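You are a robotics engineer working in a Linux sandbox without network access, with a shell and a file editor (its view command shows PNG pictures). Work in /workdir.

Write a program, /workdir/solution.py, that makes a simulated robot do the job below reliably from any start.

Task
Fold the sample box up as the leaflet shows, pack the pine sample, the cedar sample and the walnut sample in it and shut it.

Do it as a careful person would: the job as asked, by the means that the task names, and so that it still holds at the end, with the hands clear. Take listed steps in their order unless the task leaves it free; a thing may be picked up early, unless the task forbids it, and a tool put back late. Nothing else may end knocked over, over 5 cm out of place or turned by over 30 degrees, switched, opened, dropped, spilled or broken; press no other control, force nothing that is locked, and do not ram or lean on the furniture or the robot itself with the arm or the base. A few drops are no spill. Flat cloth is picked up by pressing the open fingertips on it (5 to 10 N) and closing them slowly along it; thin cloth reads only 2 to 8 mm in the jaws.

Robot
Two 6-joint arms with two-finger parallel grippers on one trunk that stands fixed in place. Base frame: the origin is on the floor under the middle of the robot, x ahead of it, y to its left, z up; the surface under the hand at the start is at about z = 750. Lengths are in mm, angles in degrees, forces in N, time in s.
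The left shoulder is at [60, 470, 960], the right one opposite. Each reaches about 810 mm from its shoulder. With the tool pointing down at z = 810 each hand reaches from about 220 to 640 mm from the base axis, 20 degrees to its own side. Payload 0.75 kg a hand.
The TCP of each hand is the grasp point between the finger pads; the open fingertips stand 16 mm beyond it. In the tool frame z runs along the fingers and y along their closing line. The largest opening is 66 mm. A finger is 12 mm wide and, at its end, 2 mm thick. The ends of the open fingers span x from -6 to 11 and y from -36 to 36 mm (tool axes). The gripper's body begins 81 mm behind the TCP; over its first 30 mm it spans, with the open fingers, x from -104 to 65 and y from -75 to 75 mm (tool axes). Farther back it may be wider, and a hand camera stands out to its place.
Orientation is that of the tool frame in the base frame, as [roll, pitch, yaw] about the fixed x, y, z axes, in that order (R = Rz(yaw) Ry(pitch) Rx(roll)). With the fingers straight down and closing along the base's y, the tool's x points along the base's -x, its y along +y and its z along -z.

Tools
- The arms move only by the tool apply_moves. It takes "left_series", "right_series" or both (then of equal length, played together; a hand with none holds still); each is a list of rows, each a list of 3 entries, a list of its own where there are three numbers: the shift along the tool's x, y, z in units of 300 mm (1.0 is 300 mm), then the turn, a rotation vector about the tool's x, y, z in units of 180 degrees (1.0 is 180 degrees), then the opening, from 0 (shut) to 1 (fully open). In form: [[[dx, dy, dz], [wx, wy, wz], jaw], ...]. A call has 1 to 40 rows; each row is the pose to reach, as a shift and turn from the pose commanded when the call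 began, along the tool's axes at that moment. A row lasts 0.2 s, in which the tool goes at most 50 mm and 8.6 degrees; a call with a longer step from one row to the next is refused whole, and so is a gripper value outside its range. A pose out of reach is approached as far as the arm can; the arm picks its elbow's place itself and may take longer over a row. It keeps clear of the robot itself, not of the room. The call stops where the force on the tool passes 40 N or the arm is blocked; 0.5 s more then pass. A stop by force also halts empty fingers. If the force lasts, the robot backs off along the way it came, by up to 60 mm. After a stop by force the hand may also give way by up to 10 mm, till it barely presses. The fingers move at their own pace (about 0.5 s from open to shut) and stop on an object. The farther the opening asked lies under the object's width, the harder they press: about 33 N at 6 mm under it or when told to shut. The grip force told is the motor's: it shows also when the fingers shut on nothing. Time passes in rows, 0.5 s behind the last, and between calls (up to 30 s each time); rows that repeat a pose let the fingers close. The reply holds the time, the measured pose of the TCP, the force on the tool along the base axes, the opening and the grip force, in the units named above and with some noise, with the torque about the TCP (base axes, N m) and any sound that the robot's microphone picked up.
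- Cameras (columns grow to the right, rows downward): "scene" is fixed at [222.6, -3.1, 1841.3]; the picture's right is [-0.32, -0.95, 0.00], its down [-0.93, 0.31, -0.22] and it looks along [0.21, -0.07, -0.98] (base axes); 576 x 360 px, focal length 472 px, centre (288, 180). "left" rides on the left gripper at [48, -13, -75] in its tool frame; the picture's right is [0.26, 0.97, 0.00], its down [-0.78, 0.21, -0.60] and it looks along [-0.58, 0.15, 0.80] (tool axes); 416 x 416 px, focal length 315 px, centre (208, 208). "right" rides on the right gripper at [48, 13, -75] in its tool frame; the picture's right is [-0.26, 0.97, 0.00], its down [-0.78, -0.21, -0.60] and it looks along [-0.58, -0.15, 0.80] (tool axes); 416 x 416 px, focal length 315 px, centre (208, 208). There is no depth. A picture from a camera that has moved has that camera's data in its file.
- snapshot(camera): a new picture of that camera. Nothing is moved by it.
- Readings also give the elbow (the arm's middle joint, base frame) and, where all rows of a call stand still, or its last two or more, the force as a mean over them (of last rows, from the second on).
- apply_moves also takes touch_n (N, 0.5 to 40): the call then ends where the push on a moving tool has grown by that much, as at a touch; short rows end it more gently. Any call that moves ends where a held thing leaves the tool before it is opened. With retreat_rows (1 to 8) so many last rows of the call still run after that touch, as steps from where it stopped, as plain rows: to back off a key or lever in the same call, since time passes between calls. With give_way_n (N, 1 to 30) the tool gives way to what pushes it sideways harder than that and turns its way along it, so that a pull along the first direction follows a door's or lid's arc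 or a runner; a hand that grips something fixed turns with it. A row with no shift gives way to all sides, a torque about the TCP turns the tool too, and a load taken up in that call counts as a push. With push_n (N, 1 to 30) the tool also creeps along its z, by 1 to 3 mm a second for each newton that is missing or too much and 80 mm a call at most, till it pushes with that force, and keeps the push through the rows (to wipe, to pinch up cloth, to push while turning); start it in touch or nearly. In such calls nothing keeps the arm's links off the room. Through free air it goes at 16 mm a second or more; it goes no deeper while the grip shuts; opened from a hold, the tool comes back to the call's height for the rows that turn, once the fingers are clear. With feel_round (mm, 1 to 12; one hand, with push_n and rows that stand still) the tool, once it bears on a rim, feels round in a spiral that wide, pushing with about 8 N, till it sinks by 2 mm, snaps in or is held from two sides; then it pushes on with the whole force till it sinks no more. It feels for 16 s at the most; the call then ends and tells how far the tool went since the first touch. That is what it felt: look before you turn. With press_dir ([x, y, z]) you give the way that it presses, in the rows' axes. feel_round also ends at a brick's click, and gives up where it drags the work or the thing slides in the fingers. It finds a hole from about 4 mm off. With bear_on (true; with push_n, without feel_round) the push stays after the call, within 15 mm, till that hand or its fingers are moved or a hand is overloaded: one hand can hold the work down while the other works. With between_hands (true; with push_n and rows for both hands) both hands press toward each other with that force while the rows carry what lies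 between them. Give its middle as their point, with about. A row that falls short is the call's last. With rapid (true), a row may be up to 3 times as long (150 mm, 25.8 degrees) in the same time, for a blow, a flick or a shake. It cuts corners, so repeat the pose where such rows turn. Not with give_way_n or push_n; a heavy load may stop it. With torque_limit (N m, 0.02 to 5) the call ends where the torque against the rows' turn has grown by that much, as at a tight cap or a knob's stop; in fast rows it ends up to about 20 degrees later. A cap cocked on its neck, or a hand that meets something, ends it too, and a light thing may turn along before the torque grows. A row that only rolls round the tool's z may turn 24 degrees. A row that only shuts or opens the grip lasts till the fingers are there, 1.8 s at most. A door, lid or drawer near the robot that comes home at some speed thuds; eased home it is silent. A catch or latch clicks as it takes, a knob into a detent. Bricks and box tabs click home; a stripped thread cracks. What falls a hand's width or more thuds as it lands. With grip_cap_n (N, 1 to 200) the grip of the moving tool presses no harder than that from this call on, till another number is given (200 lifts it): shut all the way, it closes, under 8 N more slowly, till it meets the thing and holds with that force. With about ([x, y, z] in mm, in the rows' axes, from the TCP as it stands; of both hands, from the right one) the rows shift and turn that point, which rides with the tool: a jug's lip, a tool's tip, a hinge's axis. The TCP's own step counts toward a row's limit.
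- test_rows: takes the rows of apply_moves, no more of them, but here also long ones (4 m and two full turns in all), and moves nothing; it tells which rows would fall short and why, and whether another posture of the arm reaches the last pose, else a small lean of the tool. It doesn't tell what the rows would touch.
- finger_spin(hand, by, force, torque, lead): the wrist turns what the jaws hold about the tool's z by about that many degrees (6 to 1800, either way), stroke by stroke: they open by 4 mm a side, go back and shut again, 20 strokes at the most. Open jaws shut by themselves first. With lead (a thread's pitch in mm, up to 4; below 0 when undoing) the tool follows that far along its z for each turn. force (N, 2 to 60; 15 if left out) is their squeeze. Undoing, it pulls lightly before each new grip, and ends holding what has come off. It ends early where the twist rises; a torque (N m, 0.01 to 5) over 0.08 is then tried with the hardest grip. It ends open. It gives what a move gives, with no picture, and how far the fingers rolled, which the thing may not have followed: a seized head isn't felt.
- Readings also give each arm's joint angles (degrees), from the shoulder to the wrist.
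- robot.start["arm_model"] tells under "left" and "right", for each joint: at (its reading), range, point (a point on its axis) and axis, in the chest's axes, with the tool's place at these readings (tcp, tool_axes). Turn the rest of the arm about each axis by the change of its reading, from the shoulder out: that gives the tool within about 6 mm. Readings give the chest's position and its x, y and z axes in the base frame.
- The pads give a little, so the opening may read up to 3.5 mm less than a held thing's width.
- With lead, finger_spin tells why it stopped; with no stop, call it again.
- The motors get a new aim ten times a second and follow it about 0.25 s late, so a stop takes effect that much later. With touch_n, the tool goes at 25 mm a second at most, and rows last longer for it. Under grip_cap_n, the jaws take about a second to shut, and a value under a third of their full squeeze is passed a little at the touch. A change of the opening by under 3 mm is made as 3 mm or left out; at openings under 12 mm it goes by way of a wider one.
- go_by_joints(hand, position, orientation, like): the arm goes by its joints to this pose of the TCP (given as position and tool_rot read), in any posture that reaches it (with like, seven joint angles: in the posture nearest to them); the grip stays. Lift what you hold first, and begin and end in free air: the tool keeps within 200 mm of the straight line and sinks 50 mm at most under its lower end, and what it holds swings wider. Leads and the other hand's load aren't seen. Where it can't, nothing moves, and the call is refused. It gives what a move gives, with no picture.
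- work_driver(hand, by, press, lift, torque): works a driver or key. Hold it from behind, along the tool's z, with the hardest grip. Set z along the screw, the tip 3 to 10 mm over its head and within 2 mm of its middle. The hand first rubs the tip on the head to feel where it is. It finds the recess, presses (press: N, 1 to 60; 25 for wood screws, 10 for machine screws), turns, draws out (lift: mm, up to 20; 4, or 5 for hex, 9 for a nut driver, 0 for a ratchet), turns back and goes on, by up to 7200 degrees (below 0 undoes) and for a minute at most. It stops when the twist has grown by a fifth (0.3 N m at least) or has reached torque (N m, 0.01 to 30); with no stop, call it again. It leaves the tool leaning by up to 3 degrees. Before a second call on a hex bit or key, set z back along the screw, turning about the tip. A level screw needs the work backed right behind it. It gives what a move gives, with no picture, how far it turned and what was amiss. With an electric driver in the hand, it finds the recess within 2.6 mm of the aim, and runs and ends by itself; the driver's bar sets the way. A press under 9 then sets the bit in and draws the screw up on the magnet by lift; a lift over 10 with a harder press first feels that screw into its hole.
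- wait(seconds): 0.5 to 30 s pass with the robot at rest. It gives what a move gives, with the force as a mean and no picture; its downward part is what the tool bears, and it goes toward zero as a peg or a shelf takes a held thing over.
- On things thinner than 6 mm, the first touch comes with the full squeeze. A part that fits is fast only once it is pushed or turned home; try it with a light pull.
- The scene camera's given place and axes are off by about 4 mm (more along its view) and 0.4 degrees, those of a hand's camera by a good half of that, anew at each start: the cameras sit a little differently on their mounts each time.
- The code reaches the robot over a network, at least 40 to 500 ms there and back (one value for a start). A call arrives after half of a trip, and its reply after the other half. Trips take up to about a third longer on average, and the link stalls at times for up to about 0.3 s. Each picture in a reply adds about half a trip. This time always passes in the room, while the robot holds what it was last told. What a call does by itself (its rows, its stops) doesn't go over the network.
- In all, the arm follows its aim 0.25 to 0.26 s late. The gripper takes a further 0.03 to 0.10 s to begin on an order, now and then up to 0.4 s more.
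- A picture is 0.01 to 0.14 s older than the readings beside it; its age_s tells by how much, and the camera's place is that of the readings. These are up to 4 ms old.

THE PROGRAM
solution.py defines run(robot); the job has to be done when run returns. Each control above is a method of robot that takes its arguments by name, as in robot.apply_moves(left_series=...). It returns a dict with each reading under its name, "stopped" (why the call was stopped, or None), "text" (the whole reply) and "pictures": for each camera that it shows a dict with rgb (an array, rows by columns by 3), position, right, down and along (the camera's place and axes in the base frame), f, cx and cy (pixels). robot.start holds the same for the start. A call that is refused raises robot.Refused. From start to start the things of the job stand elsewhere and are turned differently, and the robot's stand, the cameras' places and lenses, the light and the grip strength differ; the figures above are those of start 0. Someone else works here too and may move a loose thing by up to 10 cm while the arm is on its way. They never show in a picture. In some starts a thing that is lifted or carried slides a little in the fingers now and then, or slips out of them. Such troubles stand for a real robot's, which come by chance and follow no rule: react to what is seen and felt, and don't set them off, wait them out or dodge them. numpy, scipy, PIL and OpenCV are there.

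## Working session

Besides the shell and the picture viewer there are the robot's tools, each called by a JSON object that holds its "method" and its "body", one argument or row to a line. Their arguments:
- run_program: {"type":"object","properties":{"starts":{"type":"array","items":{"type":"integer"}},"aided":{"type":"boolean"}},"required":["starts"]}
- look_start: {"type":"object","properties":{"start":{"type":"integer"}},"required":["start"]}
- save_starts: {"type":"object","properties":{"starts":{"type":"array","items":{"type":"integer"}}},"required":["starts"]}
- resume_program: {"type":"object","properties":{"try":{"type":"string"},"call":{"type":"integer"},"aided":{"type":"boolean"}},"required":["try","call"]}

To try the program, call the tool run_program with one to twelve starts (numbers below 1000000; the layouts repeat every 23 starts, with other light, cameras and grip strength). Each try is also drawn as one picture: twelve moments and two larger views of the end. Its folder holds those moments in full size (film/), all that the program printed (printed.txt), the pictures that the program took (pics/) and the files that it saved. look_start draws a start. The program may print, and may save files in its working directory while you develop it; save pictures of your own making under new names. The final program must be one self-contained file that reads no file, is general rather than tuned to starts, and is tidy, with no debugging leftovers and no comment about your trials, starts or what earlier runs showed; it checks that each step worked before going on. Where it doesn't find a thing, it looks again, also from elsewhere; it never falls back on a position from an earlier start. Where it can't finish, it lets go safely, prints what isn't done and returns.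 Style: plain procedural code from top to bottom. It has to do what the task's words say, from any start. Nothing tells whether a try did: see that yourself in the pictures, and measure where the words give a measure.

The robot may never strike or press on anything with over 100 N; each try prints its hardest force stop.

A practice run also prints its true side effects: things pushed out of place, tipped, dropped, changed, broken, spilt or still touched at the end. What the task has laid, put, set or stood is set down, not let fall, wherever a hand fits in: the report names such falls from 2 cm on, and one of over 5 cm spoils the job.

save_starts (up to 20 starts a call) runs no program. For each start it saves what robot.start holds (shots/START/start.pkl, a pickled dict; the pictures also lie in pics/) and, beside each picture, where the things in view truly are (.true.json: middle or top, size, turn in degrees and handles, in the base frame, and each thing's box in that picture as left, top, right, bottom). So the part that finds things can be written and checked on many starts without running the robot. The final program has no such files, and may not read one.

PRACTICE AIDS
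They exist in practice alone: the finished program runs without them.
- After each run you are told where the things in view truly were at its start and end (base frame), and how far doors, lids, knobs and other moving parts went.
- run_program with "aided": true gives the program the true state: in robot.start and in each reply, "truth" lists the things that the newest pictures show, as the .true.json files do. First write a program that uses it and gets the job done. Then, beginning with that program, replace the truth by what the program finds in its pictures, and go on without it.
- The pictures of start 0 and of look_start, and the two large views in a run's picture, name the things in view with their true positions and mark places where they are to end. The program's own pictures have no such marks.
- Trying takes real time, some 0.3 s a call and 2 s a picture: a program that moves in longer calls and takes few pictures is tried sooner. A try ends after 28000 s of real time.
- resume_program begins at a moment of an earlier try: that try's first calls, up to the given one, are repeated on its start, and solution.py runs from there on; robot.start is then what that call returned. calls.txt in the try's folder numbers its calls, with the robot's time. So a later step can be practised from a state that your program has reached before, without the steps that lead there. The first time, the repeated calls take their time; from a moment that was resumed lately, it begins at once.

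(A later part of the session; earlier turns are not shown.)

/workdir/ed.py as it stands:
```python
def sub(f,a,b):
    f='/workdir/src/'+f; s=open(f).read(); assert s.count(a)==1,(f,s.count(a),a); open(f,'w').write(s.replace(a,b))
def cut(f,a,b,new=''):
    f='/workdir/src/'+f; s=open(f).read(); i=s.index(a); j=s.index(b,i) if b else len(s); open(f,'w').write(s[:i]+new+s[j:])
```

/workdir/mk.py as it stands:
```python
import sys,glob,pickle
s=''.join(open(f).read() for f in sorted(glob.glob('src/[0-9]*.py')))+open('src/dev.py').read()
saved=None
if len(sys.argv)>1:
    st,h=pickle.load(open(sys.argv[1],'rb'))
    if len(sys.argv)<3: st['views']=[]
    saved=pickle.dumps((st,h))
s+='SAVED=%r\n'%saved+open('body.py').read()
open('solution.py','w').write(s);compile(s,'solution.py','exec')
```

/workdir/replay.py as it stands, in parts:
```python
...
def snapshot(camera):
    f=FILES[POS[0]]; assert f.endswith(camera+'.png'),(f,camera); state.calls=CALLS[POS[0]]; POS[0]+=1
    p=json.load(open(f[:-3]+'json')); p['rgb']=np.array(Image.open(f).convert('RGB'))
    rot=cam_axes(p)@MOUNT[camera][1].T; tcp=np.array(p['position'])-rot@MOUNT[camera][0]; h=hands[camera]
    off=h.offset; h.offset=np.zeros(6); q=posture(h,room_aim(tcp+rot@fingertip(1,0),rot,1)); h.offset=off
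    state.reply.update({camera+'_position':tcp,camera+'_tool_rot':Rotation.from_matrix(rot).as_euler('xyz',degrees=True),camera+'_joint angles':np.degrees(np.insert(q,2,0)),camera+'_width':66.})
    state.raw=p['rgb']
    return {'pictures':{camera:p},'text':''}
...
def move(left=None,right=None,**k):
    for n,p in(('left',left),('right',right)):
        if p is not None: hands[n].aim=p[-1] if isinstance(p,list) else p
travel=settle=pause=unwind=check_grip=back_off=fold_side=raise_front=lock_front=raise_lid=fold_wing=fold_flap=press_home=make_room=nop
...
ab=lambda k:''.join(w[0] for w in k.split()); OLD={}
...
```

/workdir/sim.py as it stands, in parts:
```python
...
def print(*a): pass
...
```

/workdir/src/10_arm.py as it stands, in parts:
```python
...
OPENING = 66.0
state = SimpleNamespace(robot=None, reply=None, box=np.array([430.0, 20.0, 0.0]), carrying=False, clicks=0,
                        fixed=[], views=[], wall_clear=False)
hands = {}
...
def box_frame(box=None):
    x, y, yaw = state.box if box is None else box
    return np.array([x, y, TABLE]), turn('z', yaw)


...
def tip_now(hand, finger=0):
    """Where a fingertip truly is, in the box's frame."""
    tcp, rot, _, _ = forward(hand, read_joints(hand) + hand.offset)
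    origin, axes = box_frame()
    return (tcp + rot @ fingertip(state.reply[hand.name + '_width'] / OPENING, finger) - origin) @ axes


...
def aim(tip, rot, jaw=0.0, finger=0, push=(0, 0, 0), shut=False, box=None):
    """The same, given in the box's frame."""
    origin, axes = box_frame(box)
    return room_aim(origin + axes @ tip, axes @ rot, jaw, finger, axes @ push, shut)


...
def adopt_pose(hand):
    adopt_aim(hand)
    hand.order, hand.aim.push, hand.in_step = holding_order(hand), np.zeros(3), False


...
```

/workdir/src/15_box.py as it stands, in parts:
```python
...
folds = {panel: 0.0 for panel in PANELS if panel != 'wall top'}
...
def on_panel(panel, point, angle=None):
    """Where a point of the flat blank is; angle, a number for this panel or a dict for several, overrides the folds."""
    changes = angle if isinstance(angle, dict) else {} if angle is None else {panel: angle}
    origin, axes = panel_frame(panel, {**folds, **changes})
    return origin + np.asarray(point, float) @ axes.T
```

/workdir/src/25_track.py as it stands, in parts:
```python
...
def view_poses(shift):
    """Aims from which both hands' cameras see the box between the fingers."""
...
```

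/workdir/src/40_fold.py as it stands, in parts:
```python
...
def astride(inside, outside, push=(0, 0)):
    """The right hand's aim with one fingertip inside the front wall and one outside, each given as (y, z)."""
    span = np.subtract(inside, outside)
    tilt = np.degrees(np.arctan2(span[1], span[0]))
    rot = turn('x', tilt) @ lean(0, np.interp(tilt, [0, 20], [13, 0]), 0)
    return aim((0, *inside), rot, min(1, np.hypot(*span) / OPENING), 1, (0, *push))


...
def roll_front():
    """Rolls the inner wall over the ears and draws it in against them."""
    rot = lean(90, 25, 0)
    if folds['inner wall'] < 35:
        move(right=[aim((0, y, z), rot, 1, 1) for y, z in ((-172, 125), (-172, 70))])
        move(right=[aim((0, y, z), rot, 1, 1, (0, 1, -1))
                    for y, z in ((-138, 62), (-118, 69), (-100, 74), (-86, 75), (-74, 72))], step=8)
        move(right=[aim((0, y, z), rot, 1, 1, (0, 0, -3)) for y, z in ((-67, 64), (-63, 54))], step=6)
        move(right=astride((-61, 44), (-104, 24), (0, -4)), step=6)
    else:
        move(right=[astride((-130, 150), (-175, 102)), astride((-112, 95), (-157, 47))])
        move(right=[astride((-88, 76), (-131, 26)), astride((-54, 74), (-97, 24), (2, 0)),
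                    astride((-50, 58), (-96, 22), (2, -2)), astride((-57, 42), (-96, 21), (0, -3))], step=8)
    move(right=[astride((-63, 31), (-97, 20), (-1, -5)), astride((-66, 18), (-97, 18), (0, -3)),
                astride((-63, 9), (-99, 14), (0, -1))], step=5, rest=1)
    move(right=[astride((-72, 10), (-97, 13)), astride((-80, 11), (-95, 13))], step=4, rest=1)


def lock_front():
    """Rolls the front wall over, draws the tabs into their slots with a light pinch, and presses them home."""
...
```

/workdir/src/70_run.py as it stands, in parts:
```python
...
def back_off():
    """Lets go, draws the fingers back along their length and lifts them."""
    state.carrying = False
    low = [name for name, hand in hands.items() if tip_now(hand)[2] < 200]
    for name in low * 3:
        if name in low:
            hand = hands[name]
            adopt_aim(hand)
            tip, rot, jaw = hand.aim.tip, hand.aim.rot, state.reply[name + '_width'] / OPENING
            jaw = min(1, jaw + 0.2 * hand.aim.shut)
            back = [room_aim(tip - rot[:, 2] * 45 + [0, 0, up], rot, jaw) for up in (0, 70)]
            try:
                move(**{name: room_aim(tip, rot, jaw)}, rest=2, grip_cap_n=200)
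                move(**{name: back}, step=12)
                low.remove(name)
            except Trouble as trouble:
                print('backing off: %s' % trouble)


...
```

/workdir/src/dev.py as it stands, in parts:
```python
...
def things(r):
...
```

View /workdir/tmp/b.png

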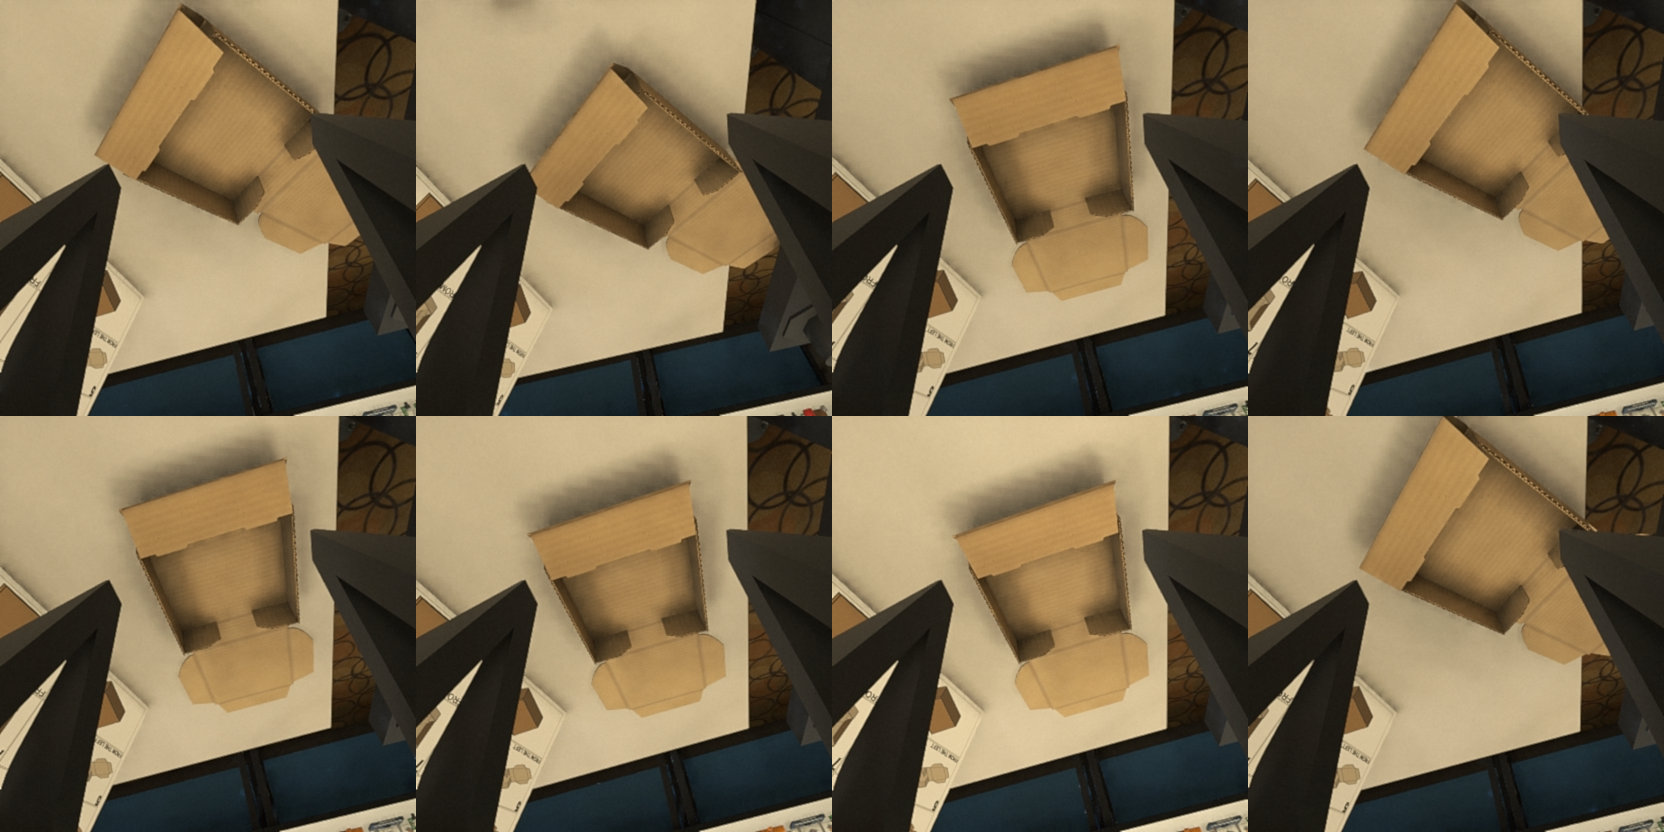

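View /workdir/tmp/a.png

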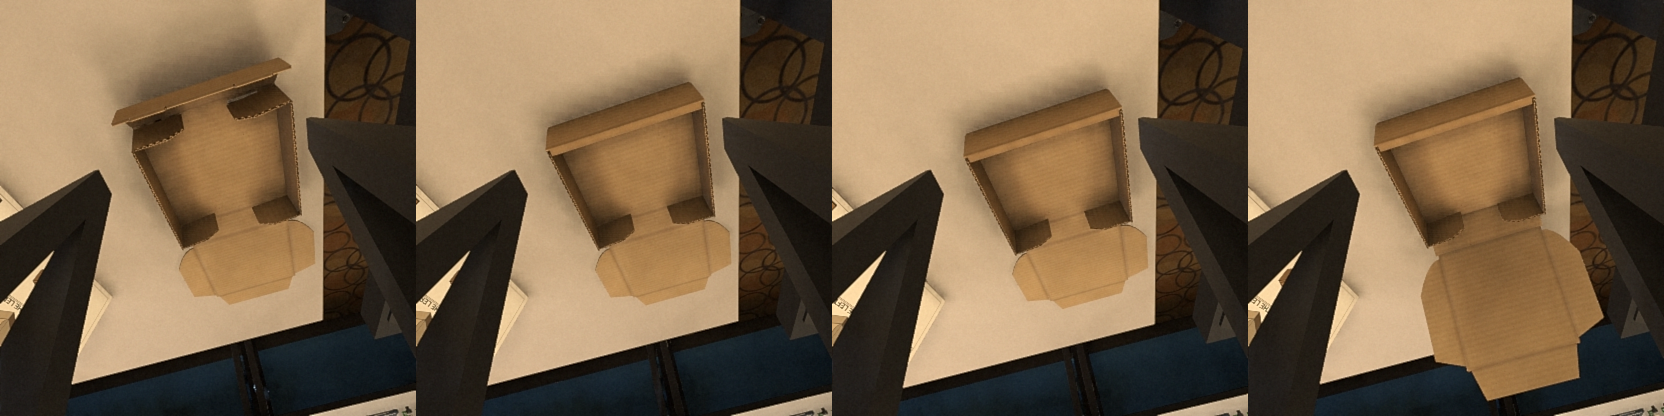

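```bash
cd /workdir && awk '$1>=150 && $1<=216 {printf "%s:%s@%.1f ",$1,substr($4,1,1),$2}' runs/120_start549/calls.txt; echo; cat replay.py
```

```text
150:a@327.5 151:w@335.4 152:a@338.0 153:a@339.5 154:a@340.9 155:a@342.6 156:a@344.9 157:s@345.2 158:s@345.7 159:a@349.8 160:a@351.8 161:a@352.9 162:a@354.2 163:a@357.8 164:a@359.6 165:a@361.4 166:a@367.1 167:a@369.3 168:a@372.1 169:a@373.1 170:a@374.5 171:a@377.1 172:a@378.3 173:a@381.2 174:w@387.0 175:a@389.7 176:a@392.1 177:a@395.4 178:s@395.7 179:s@396.2 180:a@400.9 181:a@403.0 182:a@404.4 183:a@408.4 184:a@412.2 185:a@413.8 186:a@415.1 187:a@417.9 188:a@420.3 189:a@421.6 190:a@422.8 191:a@423.8 192:a@425.2 193:a@427.2 194:a@430.5 195:a@432.3 196:a@433.7 197:a@435.2 198:a@437.2 199:a@440.6 200:a@443.2 201:a@444.5 202:a@445.5 203:a@446.9 204:a@449.0 205:a@452.4 206:a@453.6 207:a@455.0 208:a@457.9 209:a@459.3 210:a@462.1 211:a@465.3 212:g@466.4 213:g@467.5 214:s@467.8 215:s@468.3 216:a@476.6 
# offline replay of an unaided try's pictures: python3 replay.py 092_start518 -> estimates and state_<call>.pkl
import sys,os,json
exec(open('/workdir/trk.py').read())
RUN=sys.argv[1]; D='/workdir/runs/%s/'%RUN; S=pickle.load(open('/workdir/shots/%s/start.pkl'%RUN.split('start')[1],'rb'))
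state.reply=dict(S); MOUNT={}
def cam_axes(p):
    u,_,v=np.linalg.svd(np.array([p['right'],p['down'],p['along']]).T); return u@v
for n in('left','right'):
    hands[n]=make_hand(n,S); adopt_pose(hands[n]); t,r=read_pose(hands[n]); p=S['pictures'][n]
    MOUNT[n]=((np.array(p['position'])-t)@r, r.T@cam_axes(p))
FILES=[f for f in sorted(glob.glob(D+'pics/*.png')) if '/000_' not in f]
CALLS=[int(l.split()[0]) for l in open(D+'calls.txt') if 'snapshot' in l]
assert len(FILES)==len(CALLS),(len(FILES),len(CALLS))
POS=[0]; state.step=''; VIEWS={}
def snapshot(camera):
    f=FILES[POS[0]]; assert f.endswith(camera+'.png'),(f,camera); state.calls=CALLS[POS[0]]; POS[0]+=1
    p=json.load(open(f[:-3]+'json')); p['rgb']=np.array(Image.open(f).convert('RGB'))
    rot=cam_axes(p)@MOUNT[camera][1].T; tcp=np.array(p['position'])-rot@MOUNT[camera][0]; h=hands[camera]
    off=h.offset; h.offset=np.zeros(6); q=posture(h,room_aim(tcp+rot@fingertip(1,0),rot,1)); h.offset=off
    state.reply.update({camera+'_position':tcp,camera+'_tool_rot':Rotation.from_matrix(rot).as_euler('xyz',degrees=True),camera+'_joint angles':np.degrees(np.insert(q,2,0)),camera+'_width':66.})
    state.raw=p['rgb']
    return {'pictures':{camera:p},'text':''}
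state.robot=SimpleNamespace(snapshot=snapshot,Refused=KeyError)
_tv=take_view
def take_view(n):
    v=_tv(n); v.raw=state.raw; VIEWS[state.calls]=SimpleNamespace(**vars(v)); return v
nop=lambda *a,**k:None
def move(left=None,right=None,**k):
    for n,p in(('left',left),('right',right)):
        if p is not None: hands[n].aim=p[-1] if isinstance(p,list) else p
travel=settle=pause=unwind=check_grip=back_off=fold_side=raise_front=lock_front=raise_lid=fold_wing=fold_flap=press_home=make_room=nop
def slide_box(new): print('   slide',new-state.box); state.box=np.array(new,float)
shift_box=slide_box
def fold_ear(side,end): folds[SIDES[side]+' side']=86
def shut_lid(): folds.update({'back wall': 88.0, 'lid': 92.0, 'flap': 86.0})
def pack(piece,slot):
    while FILES[POS[0]].endswith('right.png'): take_view('right')
ab=lambda k:''.join(w[0] for w in k.split()); OLD={}
def record(tag,share=None):
    if tag!='look': return
    ch=[k for k,v in folds.items() if abs(v-OLD.get(k,0))>=2]; OLD.update({k:folds[k] for k in ch})
    print(state.calls,ab(state.step),'%.2f'%share,state.box,' '.join('%s=%d'%(ab(k),round(folds[k])) for k in ch))
    for h in hands.values(): h.in_step=False
    pickle.dump(({k:v for k,v in vars(state).items() if k not in('robot','reply','raw','views')}|{'folds':folds,'views':[SimpleNamespace(**{k:x for k,x in vars(v).items() if k not in('strength','edge','near_edge')}) for v in state.views]},hands),open(D+'state_%d.pkl'%state.calls,'wb'))
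    pickle.dump(VIEWS,open(D+'views.pkl','wb')) if 0 else 0
LOCKED=int(sys.argv[2]) if len(sys.argv)>2 else 0
_il=is_locked
def is_locked(): return _il() or (LOCKED and state.calls>=LOCKED)
try:
    for f in(set_up,fold_tray,fold_lid,pack_samples,shut_box): f()
except (Trouble,AssertionError,IndexError) as e: print('END',repr(e))
pickle.dump((VIEWS,hands),open(D+'views.pkl','wb'))
```

{"method": "save_starts", "body": {
  "starts": [549,550]
}}

```text
shots/549: start.pkl, pics/000_scene.true.json, pics/000_right.true.json, pics/000_left.true.json
shots/550: start.pkl, pics/000_scene.true.json, pics/000_right.true.json, pics/000_left.true.json
```

```bash
cd /workdir && (timeout 500 python3 replay.py 120_start549 2>&1 | tail -32 | cut -c1-150); cat > body.py <<'E'
def job():
    state.verbose=False
    for n in hands: adopt_pose(hands[n]); travel(n,view_poses(0)[n])
    M=move; state.clicks=0
    def show(tag):
        T=things(state.robot.snapshot(camera='scene'))
        if not all(k in T for k in('front wall','wall top','inner wall','sample box')): T.update(things(state.robot.snapshot(camera='left')))
        a={k:T.get(k,{}).get('now',np.nan) for k in('front wall','wall top','inner wall')}; b=T.get('sample box')
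        F=lambda n:(np.array(state.reply[n+'_force'])@box_frame()[1]).round().astype(int)
        print(state.calls,'r',tip_now(hands['right']).round(),F('right'),'w%.1f/%.0f'%(state.reply['right_width'],state.reply['right_finger_force']),'l',F('left'),*a.values(),'tab',on_panel('inner wall',(0,-201,1.5),a)[1:] if np.isfinite(list(a.values())).all() else '','box',np.array([*b['centre'][:2],b['yaw']])-state.box if b else '','c',state.clicks)
    def spy(**k):
        who=sys._getframe(1).f_code.co_name
        M(**k)
        if who in('roll_front','lock_front') and k.get('grip_cap_n')!=200: show(who)
    globals().update(move=spy)
    print(state.box,{ab(k):round(v) for k,v in folds.items()})
    lock_front(); show('end')
E
ls runs/120_start549/*.pkl; python3 mk.py runs/120_start549/state_179.pkl
```

```text
226 ltfw 0.86 [405.9  31.1  31.1] ffe=89 fw=47
   slide [  5.6  30.3 -17.2]
234 ltfw 0.88 [418.7  54.9  14.5] fw=42
   slide [ -2.7  31.1 -14.5]
242 ltfw 0.86 [422.2  74.1   2.4] 
   slide [-6.2 11.9 -2.4]
250 ltfw 0.87 [417.9  75.6   0.4] 
   slide [-1.9 10.4 -0.4]
258 ltfw 0.86 [415.3  72.   -0.5] ffe=91
   slide [ 0.7 14.   0.5]
266 ltfw 0.86 [414.4  74.5  -0.8] 
299 ltfw 0.33 [433.4  50.5  -3.6] fs=109 ns=73 ffe=98 nfe=100 fbe=108 nbe=80 fw=36 iw=70
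302 ltfw 0.86 [377.9  31.9  36.7] fs=92 ns=92 ffe=90 nfe=89 fbe=90 nbe=93 fw=50 iw=56
   slide [ 17.8  25.3 -17.1]
310 ltfw 0.88 [405.4  52.6  18.8] nfe=86 nbe=91 fw=44
   slide [  9.6  30.2 -17. ]
318 ltfw 0.86 [420.   70.2   3.5] 
   slide [-4.  15.8 -3.5]
326 ltfw 0.86 [417.3  69.7   1. ] fw=41
   slide [-1.3 16.3 -1. ]
334 ltfw 0.86 [415.9  73.1   0. ] 
   slide [ 0.1 12.9 -0. ]
342 ltfw 0.86 [414.9  72.3  -0.8] 
   slide [ 1.1 13.7  0.8]
350 ltfw 0.86 [414.3  73.9  -0.9] fbe=88
   slide [ 1.7 12.1  0.9]
358 ltfw 0.86 [413.3  74.8  -1.2] 
398 ltfw 0.88 [421.1  77.8  -1.2] nfe=90 fw=49
445 ltfw 0.88 [416.8  82.7  -0.3] iw=61
469 ltfw 0.33 [438.5  64.6   2.4] fs=110 ns=77 ffe=101 nfe=76 fbe=94 nbe=86 fw=25 iw=71
472 ltfw 0.87 [383.7  31.2  40. ] fs=92 ns=93 ffe=91 nfe=90 fbe=89 nbe=91 fw=51 iw=57
END Trouble('locking the front wall did not work')
runs/120_start549/state_106.pkl
runs/120_start549/state_125.pkl
runs/120_start549/state_143.pkl
runs/120_start549/state_158.pkl
runs/120_start549/state_179.pkl
runs/120_start549/state_215.pkl
runs/120_start549/state_218.pkl
runs/120_start549/state_226.pkl
runs/120_start549/state_234.pkl
runs/120_start549/state_242.pkl
runs/120_start549/state_250.pkl
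runs/120_start549/state_258.pkl
runs/120_start549/state_266.pkl
runs/120_start549/state_299.pkl
runs/120_start549/state_302.pkl
runs/120_start549/state_310.pkl
runs/120_start549/state_318.pkl
runs/120_start549/state_32.pkl
runs/120_start549/state_326.pkl
runs/120_start549/state_334.pkl
runs/120_start549/state_342.pkl
runs/120_start549/state_350.pkl
runs/120_start549/state_358.pkl
runs/120_start549/state_398.pkl
runs/120_start549/state_40.pkl
runs/120_start549/state_445.pkl
runs/120_start549/state_469.pkl
runs/120_start549/state_472.pkl
runs/120_start549/state_48.pkl
runs/120_start549/state_68.pkl
runs/120_start549/state_87.pkl
runs/120_start549/views.pkl
```

{"method": "resume_program", "body": {
  "try": "120_start549",
  "call": 179,
  "aided": true
}}

```text
start 549: the program ran to its end; ended at 475 s after 48 calls; force stops 0; side effects: none; picture: runs/122_start549/film.png
truly, at the start (base frame, mm): sample box middle [392.0, 28.0, 751.0], turned 5.0 degrees; pine sample middle [394.0, -252.0, 763.0], turned -98.0 degrees; sample box inside top [391.0, 30.0, 753.0], turned 5.0 degrees; cedar sample middle [494.0, -246.0, 763.0], turned -91.0 degrees; walnut sample middle [588.0, -267.0, 763.0], turned -116.0 degrees; sample box left side middle [280.0, 18.0, 751.0], turned to 0.0 degrees (shut 90.0, open 0.0); sample box inner wall middle [408.0, -145.0, 751.0], turned to -0.0 degrees (shut 90.0, open 0.0); sample box left back ear middle [269.0, 134.0, 751.0], turned to 0.0 degrees (shut 90.0, open 0.0); sample box left front ear middle [291.0, -99.0, 751.0], turned to -0.0 degrees (shut 90.0, open 0.0); sample box wall top middle [405.0, -117.0, 751.0], turned to -0.0 degrees (shut 90.0, open 0.0); sample box back wall middle [381.0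, 145.0, 751.0], turned to -0.0 degrees (shut 90.0, open 0.0); sample box front wall middle [402.0, -88.0, 751.0], turned to -0.0 degrees (shut 90.0, open 0.0); sample box right side middle [503.0, 39.0, 751.0], turned to 0.0 degrees (shut 90.0, open 0.0); sample box right front ear middle [514.0, -78.0, 751.0], turned to -0.0 degrees (shut 90.0, open 0.0); sample box left lid wing middle [269.0, 251.0, 751.0], turned to 0.0 degrees (shut 90.0, open 0.0); sample box right back ear middle [492.0, 155.0, 751.0], turned to 0.0 degrees (shut 90.0, open 0.0)
truly, at the end (base frame, mm): sample box middle [420.0, 79.0, 752.0], turned 2.0 degrees; pine sample middle [394.0, -252.0, 763.0], turned -98.0 degrees; sample box inside top [420.0, 81.0, 753.0], turned 2.0 degrees; cedar sample middle [494.0, -246.0, 763.0], turned -91.0 degrees; walnut sample middle [588.0, -267.0, 763.0], turned -116.0 degrees; sample box wall top middle [423.0, -10.0, 803.0], turned to 82.9 degrees (shut 90.0, open 0.0); sample box inner wall middle [423.0, -6.0, 778.0], turned to 96.2 degrees (shut 90.0, open 0.0); sample box front wall middle [423.0, -13.0, 777.0], turned to 89.5 degrees (shut 90.0, open 0.0); sample box left back ear middle [359.0, 163.0, 777.0], turned to 93.9 degrees (shut 90.0, open 0.0); sample box right back ear middle [476.0, 168.0, 777.0], turned to 91.4 degrees (shut 90.0, open 0.0); sample box left front ear middle [365.0, -11.0, 777.0], turned to 89.6 degrees (shut 90.0, open 0.0); sample box right front ear middle [480.0, -8.0, 777.0], turned to 89.6 degrees (shut 90.0, open 0.0); sample box back wall middle [417.0, 196.0, 752.0], turned to -0.1 degrees (shut 90.0, open 0.0); sample box left side middle [333.0, 76.0, 777.0], turned to 89.1 degrees (shut 90.0, open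 0.0); sample box right side middle [507.0, 81.0, 777.0], turned to 89.2 degrees (shut 90.0, open 0.0); sample box lid middle [413.0, 308.0, 751.0], turned to 0.1 degrees (shut 90.0, open 0.0)
truly, parts that move: sample box left side turns from 90 (shut) to 0 (open) degrees: 0 at the start, 0 to 161 on the way, 89.1 at the end; sample box inner wall turns from 90 (shut) to 0 (open) degrees: -0 at the start, -0 to 111.8 on the way, 96.2 at the end; sample box left back ear turns from 90 (shut) to 0 (open) degrees: 0 at the start, -78.8 to 158.9 on the way, 93.9 at the end; sample box left front ear turns from 90 (shut) to 0 (open) degrees: -0 at the start, -78.8 to 148.4 on the way, 89.6 at the end; sample box wall top turns from 90 (shut) to 0 (open) degrees: -0 at the start, -0 to 83.8 on the way, 82.9 at the end; sample box back wall turns from 90 (shut) to 0 (open) degrees: -0 at the start, -0.8 to 3 on the way, -0.1 at the end; sample box front wall turns from 90 (shut) to 0 (open) degrees: -0 at the start, -0.1 to 90.8 on the way, 89.5 at the end; sample box right side turns from 90 (shut) to 0 (open) degrees: 0 at the start, 0 to 160.9 on the way, 89.2 at the end
[413.8  79.5   0.8] {'fs': 89, 'ns': 85, 'ffe': 95, 'nfe': 89, 'fbe': 90, 'nbe': 93, 'fw': 0, 'iw': 12, 'bw': 0, 'l': 0, 'f': 0, 'nw': 0}
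186 r [  -1. -203.   56.] [1 1 4] w66.0/0 l [-1 -2 17] 48.0 4.3 30.2 tab [-136.6   96. ] box [ 5.2 -3.5  0.2] c 0
188 r [   1. -107.   57.] [-10 -13   3] w65.5/0 l [ 0 -2 17] 90.7 11.4 44.7 tab [-46.3  87.5] box [ 5.2 -3.5  0.2] c 0
190 r [  3. -96.  43.] [ -7 -11   8] w66.0/0 l [ 0 -2 17] 90.8 37.2 60.3 tab [-35.6  50.6] box [ 6.2 -3.5  0.2] c 0
192 r [  3. -85.  36.] [-7 -8  6] w47.7/1 l [ 1 -2 17] 90.7 53.9 64.9 tab [-40.4  31.2] box [ 6.2 -3.5  0.2] c 0
194 r [ -1. -77.  15.] [-11 -17   3] w36.8/2 l [ 0 -1 17] 89.2 83.8 65.3 tab [-58.3   9.6] box [ 5.2 -3.5  0.2] c 0
197 r [  1. -87.  15.] [ 6  8 -2] w13.7/7 l [ 7 -5 16] 90.3 68.8 106.5 tab [-80.8   3.7] box [ 7.2 -2.5  1.2] c 0
202 r [ -1. -88.  17.] [10 16  0] w8.5/16 l [ 3 -3 17] 90.0 68.6 111.4 tab [-85.1   3.6] box [ 7.2 -1.5  1.2] c 0
204 r [ -1. -88.  18.] [10 17 -2] w8.5/16 l [ 4 -2 18] 90.1 68.2 111.8 tab [-85.1   3.7] box [ 7.2 -1.5  1.2] c 0
206 r [ -2. -88.  15.] [ 2  4 22] w8.5/17 l [ 3 -3 17] 89.8 77.5 102.9 tab [-85.1   2.6] box [ 6.2 -2.5  1.2] c 0
208 r [  4. -88.  13.] [-4 -6  2] w14.5/0 l [ 2 -2 17] 89.6 76.9 102.1 tab [-83.9   2.7] box [ 6.2 -2.5  1.2] c 0
211 r [  2. -88.  21.] [10 15  0] w8.2/32 l [ 3 -3 18] 89.8 73.8 106.5 tab [-85.1   3. ] box [ 6.2 -2.5  1.2] c 0
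213 r [  2. -88.  21.] [ 9 14  0] w8.5/17 l [ 2 -3 18] 89.8 73.5 106.7 tab [-85.1   3.1] box [ 6.2 -2.5  1.2] c 0
215 r [  2. -88.  15.] [-4 -8 25] w9.0/17 l [ 2 -2 18] 89.6 80.2 100.2 tab [-85.1   2.3] box [ 6.2 -1.5  1.2] c 2
219 r [ -0. -92.  85.] [ 9 11 -3] w60.8/0 l [ 1 -2 -5] 89.6 79.0 100.1 tab [-83.9   2.5] box [ 7.2 -0.5  1.2] c 2
227 r [ -3. -87.  92.] [  2   4 -11] w0.0/25 l [1 0 0] 89.5 82.9 96.2 tab [-83.8   2. ] box [ 6.2 -0.5  1.2] c 2
```

```bash
cd /workdir && python3 - <<'E'
from ed import *
sub('70_run.py',"""            tip, rot, jaw = hand.aim.tip, hand.aim.rot, state.reply[name + '_width'] / OPENING
            jaw = min(1, jaw + 0.2 * hand.aim.shut)
""","""            tip, rot, jaw = hand.aim.tip, hand.aim.rot, min(1, state.reply[name + '_width'] / OPENING + 0.2)
""")
sub('40_fold.py',"""    move(right=[astride((-63, 31), (-97, 20), (-1, -5)), astride((-66, 18), (-97, 18), (0, -3)),
                astride((-63, 9), (-99, 14), (0, -1))], step=5, rest=1)
    move(right=[astride((-72, 10), (-97, 13)), astride((-80, 11), (-95, 13))], step=4, rest=1)
""","""    move(right=[astride((-63, 33), (-97, 22), (-1, -5)), astride((-70, 24), (-96, 21), (-1, -5)),
                astride((-75, 13), (-96, 14), (0, -4))], step=4, rest=1)
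    move(right=astride((-80, 11), (-95, 13)), step=3, rest=1)
""")
E
sed -i "s/print(state.box,{ab.*//; s/if who in('roll_front','lock_front') and k.get('grip_cap_n')!=200: show(who)/n[0]+=1\n        if who in('roll_front','lock_front') and k.get('grip_cap_n')!=200 and n[0]>5 and k.get('rest') not in(2,5): show(who)/; s/M=move; state.clicks=0/M=move; state.clicks=0; n=[0]/; s/for n in hands: adopt_pose(hands\[n\]); travel(n,view_poses(0)\[n\])/for m in hands: adopt_pose(hands[m]); travel(m,view_poses(0)[m])/" body.py; python3 mk.py runs/120_start549/state_179.pkl
```

```text
(no output)
```

{"method": "resume_program", "body": {
  "try": "120_start549",
  "call": 179,
  "aided": true
}}

```text
start 549: the program ran to its end; ended at 459 s after 38 calls; force stops 1, the hardest at 40 N; side effects: sample box is still touched; sample box inner is still touched; picture: runs/123_start549/film.png
truly, at the start (base frame, mm): sample box middle [392.0, 28.0, 751.0], turned 5.0 degrees; pine sample middle [394.0, -252.0, 763.0], turned -98.0 degrees; sample box inside top [391.0, 30.0, 753.0], turned 5.0 degrees; cedar sample middle [494.0, -246.0, 763.0], turned -91.0 degrees; walnut sample middle [588.0, -267.0, 763.0], turned -116.0 degrees; sample box left side middle [280.0, 18.0, 751.0], turned to 0.0 degrees (shut 90.0, open 0.0); sample box inner wall middle [408.0, -145.0, 751.0], turned to -0.0 degrees (shut 90.0, open 0.0); sample box left back ear middle [269.0, 134.0, 751.0], turned to 0.0 degrees (shut 90.0, open 0.0); sample box left front ear middle [291.0, -99.0, 751.0], turned to -0.0 degrees (shut 90.0, open 0.0); sample box wall top middle [405.0, -117.0, 751.0], turned to -0.0 degrees (shut 90.0, open 0.0); sample box back wall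 middle [381.0, 145.0, 751.0], turned to -0.0 degrees (shut 90.0, open 0.0); sample box front wall middle [402.0, -88.0, 751.0], turned to -0.0 degrees (shut 90.0, open 0.0); sample box right side middle [503.0, 39.0, 751.0], turned to 0.0 degrees (shut 90.0, open 0.0); sample box right front ear middle [514.0, -78.0, 751.0], turned to -0.0 degrees (shut 90.0, open 0.0); sample box left lid wing middle [269.0, 251.0, 751.0], turned to 0.0 degrees (shut 90.0, open 0.0); sample box right back ear middle [492.0, 155.0, 751.0], turned to 0.0 degrees (shut 90.0, open 0.0)
truly, at the end (base frame, mm): sample box middle [420.0, 77.0, 751.0], turned 1.0 degrees; pine sample middle [394.0, -252.0, 763.0], turned -98.0 degrees; sample box inside top [420.0, 79.0, 753.0], turned 1.0 degrees; cedar sample middle [494.0, -246.0, 763.0], turned -91.0 degrees; walnut sample middle [588.0, -267.0, 763.0], turned -116.0 degrees; sample box front wall middle [422.0, -15.0, 777.0], turned to 90.1 degrees (shut 90.0, open 0.0); sample box inner wall middle [422.0, -8.0, 780.0], turned to 113.8 degrees (shut 90.0, open 0.0); sample box wall top middle [422.0, -11.0, 804.0], turned to 63.9 degrees (shut 90.0, open 0.0); sample box back wall middle [417.0, 194.0, 752.0], turned to 0.1 degrees (shut 90.0, open 0.0); sample box left front ear middle [364.0, -13.0, 778.0], turned to 89.7 degrees (shut 90.0, open 0.0); sample box left back ear middle [359.0, 162.0, 778.0], turned to 93.9 degrees (shut 90.0, open 0.0); sample box right back ear middle [476.0, 166.0, 777.0], turned to 91.4 degrees (shut 90.0, open 0.0); sample box right front ear middle [479.0, -10.0, 777.0], turned to 89.7 degrees (shut 90.0, open 0.0); sample box left side middle [332.0, 75.0, 777.0], turned to 88.3 degrees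 (shut 90.0, open 0.0); sample box right side middle [506.0, 79.0, 777.0], turned to 89.3 degrees (shut 90.0, open 0.0); sample box lid middle [414.0, 306.0, 752.0], turned to -0.1 degrees (shut 90.0, open 0.0)
truly, parts that move: sample box left side turns from 90 (shut) to 0 (open) degrees: 0 at the start, 0 to 88.3 on the way, 88.3 at the end; sample box inner wall turns from 90 (shut) to 0 (open) degrees: -0 at the start, -0 to 119.2 on the way, 113.8 at the end; sample box left back ear turns from 90 (shut) to 0 (open) degrees: 0 at the start, 0 to 94 on the way, 93.9 at the end; sample box left front ear turns from 90 (shut) to 0 (open) degrees: -0 at the start, -0 to 95.5 on the way, 89.7 at the end; sample box wall top turns from 90 (shut) to 0 (open) degrees: -0 at the start, -0 to 71.8 on the way, 63.9 at the end; sample box back wall turns from 90 (shut) to 0 (open) degrees: -0 at the start, -0 to 3.6 on the way, 0.1 at the end; sample box front wall turns from 90 (shut) to 0 (open) degrees: -0 at the start, -0 to 90.7 on the way, 90.1 at the end; sample box right side turns from 90 (shut) to 0 (open) degrees: 0 at the start, 0 to 89.3 on the way, 89.3 at the end
188 r [  4. -96.  43.] [ -7 -10   7] w66.0/0 l [ 0 -2 18] 90.7 36.4 60.8 tab [-35.7  51. ] box [ 5.2 -3.5  0.2] c 0
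190 r [  3. -84.  35.] [-7 -9  6] w47.7/0 l [ 0 -1 16] 90.6 50.8 68.4 tab [-40.9  31.3] box [ 5.2 -3.5  0.2] c 0
192 r [ -1. -84.  14.] [ -8 -11   5] w21.3/2 l [ 2 -2 17] 88.7 71.8 93.7 tab [-72.1   5.3] box [ 5.2 -3.5  0.2] c 0
194 r [ -1. -87.  15.] [-10 -17   2] w15.3/5 l [ 0 -1 18] 90.2 70.1 103.0 tab [-78.8   3.8] box [ 5.2 -3.5  0.2] c 0
200 r [ -1. -89.   4.] [-2 -4 17] w8.8/10 l [ 4 -4 19] 90.1 67.6 112.4 tab [-85.1   3.7] box [ 6.2 -3.5  0.2] c 0
208 r [ -1. -88.  15.] [ 2  4 24] w8.5/15 l [ 3 -2 19] 90.2 64.8 115.0 tab [-85.1   4. ] box [ 7.2 -2.5  1.2] c 0
#215 458s spy | l* [-3 78 4] e[-0.5 1.1 -0.8] F[1 -2 18] 19 w0.0/25 | r [-2 -89 15] e[-2.3 -0.5 4. ] F[-11 -12 31] 35 w8.4/20 HIGH FORCE
216 r [ -2. -89.  15.] [-11 -12  31] w8.4/20 l [ 1 -2 18] 90.3 63.3 116.5 tab [-85.1   4.2] box [ 6.2 -2.5  0.2] c 0
#217 459s spy | l* [-3 78 5] e[-0.6 1.1 0.1] F[1 0 4] 4 w0.0/26 | r [-5 -82 5] e[-4.6 -2.1 -6.4] F[5 10 3] 12 w17.8/0 stopped in row 2 (right hand): the force on the tool passed its limit at 40 N (the readings are from after the stop); the commanded pose is now the me
FAILED 217 ['job', 'lock_front', 'spy', 'move', 'send'] Trouble('a move was stopped: stopped in row 2 (right hand): the force on the tool passed its limit at 40 N (the readings
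```

```bash
cd /workdir && ls && ls src bak && diff -r src bak/src117; wc -l bak/solution117.py
```

```text
bak
bench.py
body.py
ed.py
fin.py
kin.py
lib0.py
mk.py
mont.py
off.py
ov.py
p.sh
pics
rect.py
replay.py
runs
shots
showlog.py
showrec.py
sim.py
solution.py
src
start0
tmp
trk.py
vis.py
bak:
solution092.py
solution107.py
solution117.py
src060
src062
src073
src074
src076
src082
src085
src087
src088
src092
src107
src108pre
src117

src:
10_arm.py
15_box.py
20_see.py
25_track.py
30_cal.py
40_fold.py
50_lid.py
55_find.py
60_pack.py
70_run.py
dev.py
diff -r src/40_fold.py bak/src117/40_fold.py
206,208c206,208
<     move(right=[astride((-63, 33), (-97, 22), (-1, -5)), astride((-70, 24), (-96, 21), (-1, -5)),
<                 astride((-75, 13), (-96, 14), (0, -4))], step=4, rest=1)
<     move(right=astride((-80, 11), (-95, 13)), step=3, rest=1)
---
>     move(right=[astride((-63, 31), (-97, 20), (-1, -5)), astride((-66, 18), (-97, 18), (0, -3)),
>                 astride((-63, 9), (-99, 14), (0, -1))], step=5, rest=1)
>     move(right=[astride((-72, 10), (-97, 13)), astride((-80, 11), (-95, 13))], step=4, rest=1)
diff -r src/70_run.py bak/src117/70_run.py
13c13,14
<             tip, rot, jaw = hand.aim.tip, hand.aim.rot, min(1, state.reply[name + '_width'] / OPENING + 0.2)
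---
>             tip, rot, jaw = hand.aim.tip, hand.aim.rot, state.reply[name + '_width'] / OPENING
>             jaw = min(1, jaw + 0.2 * hand.aim.shut)
1710 bak/solution117.py
```

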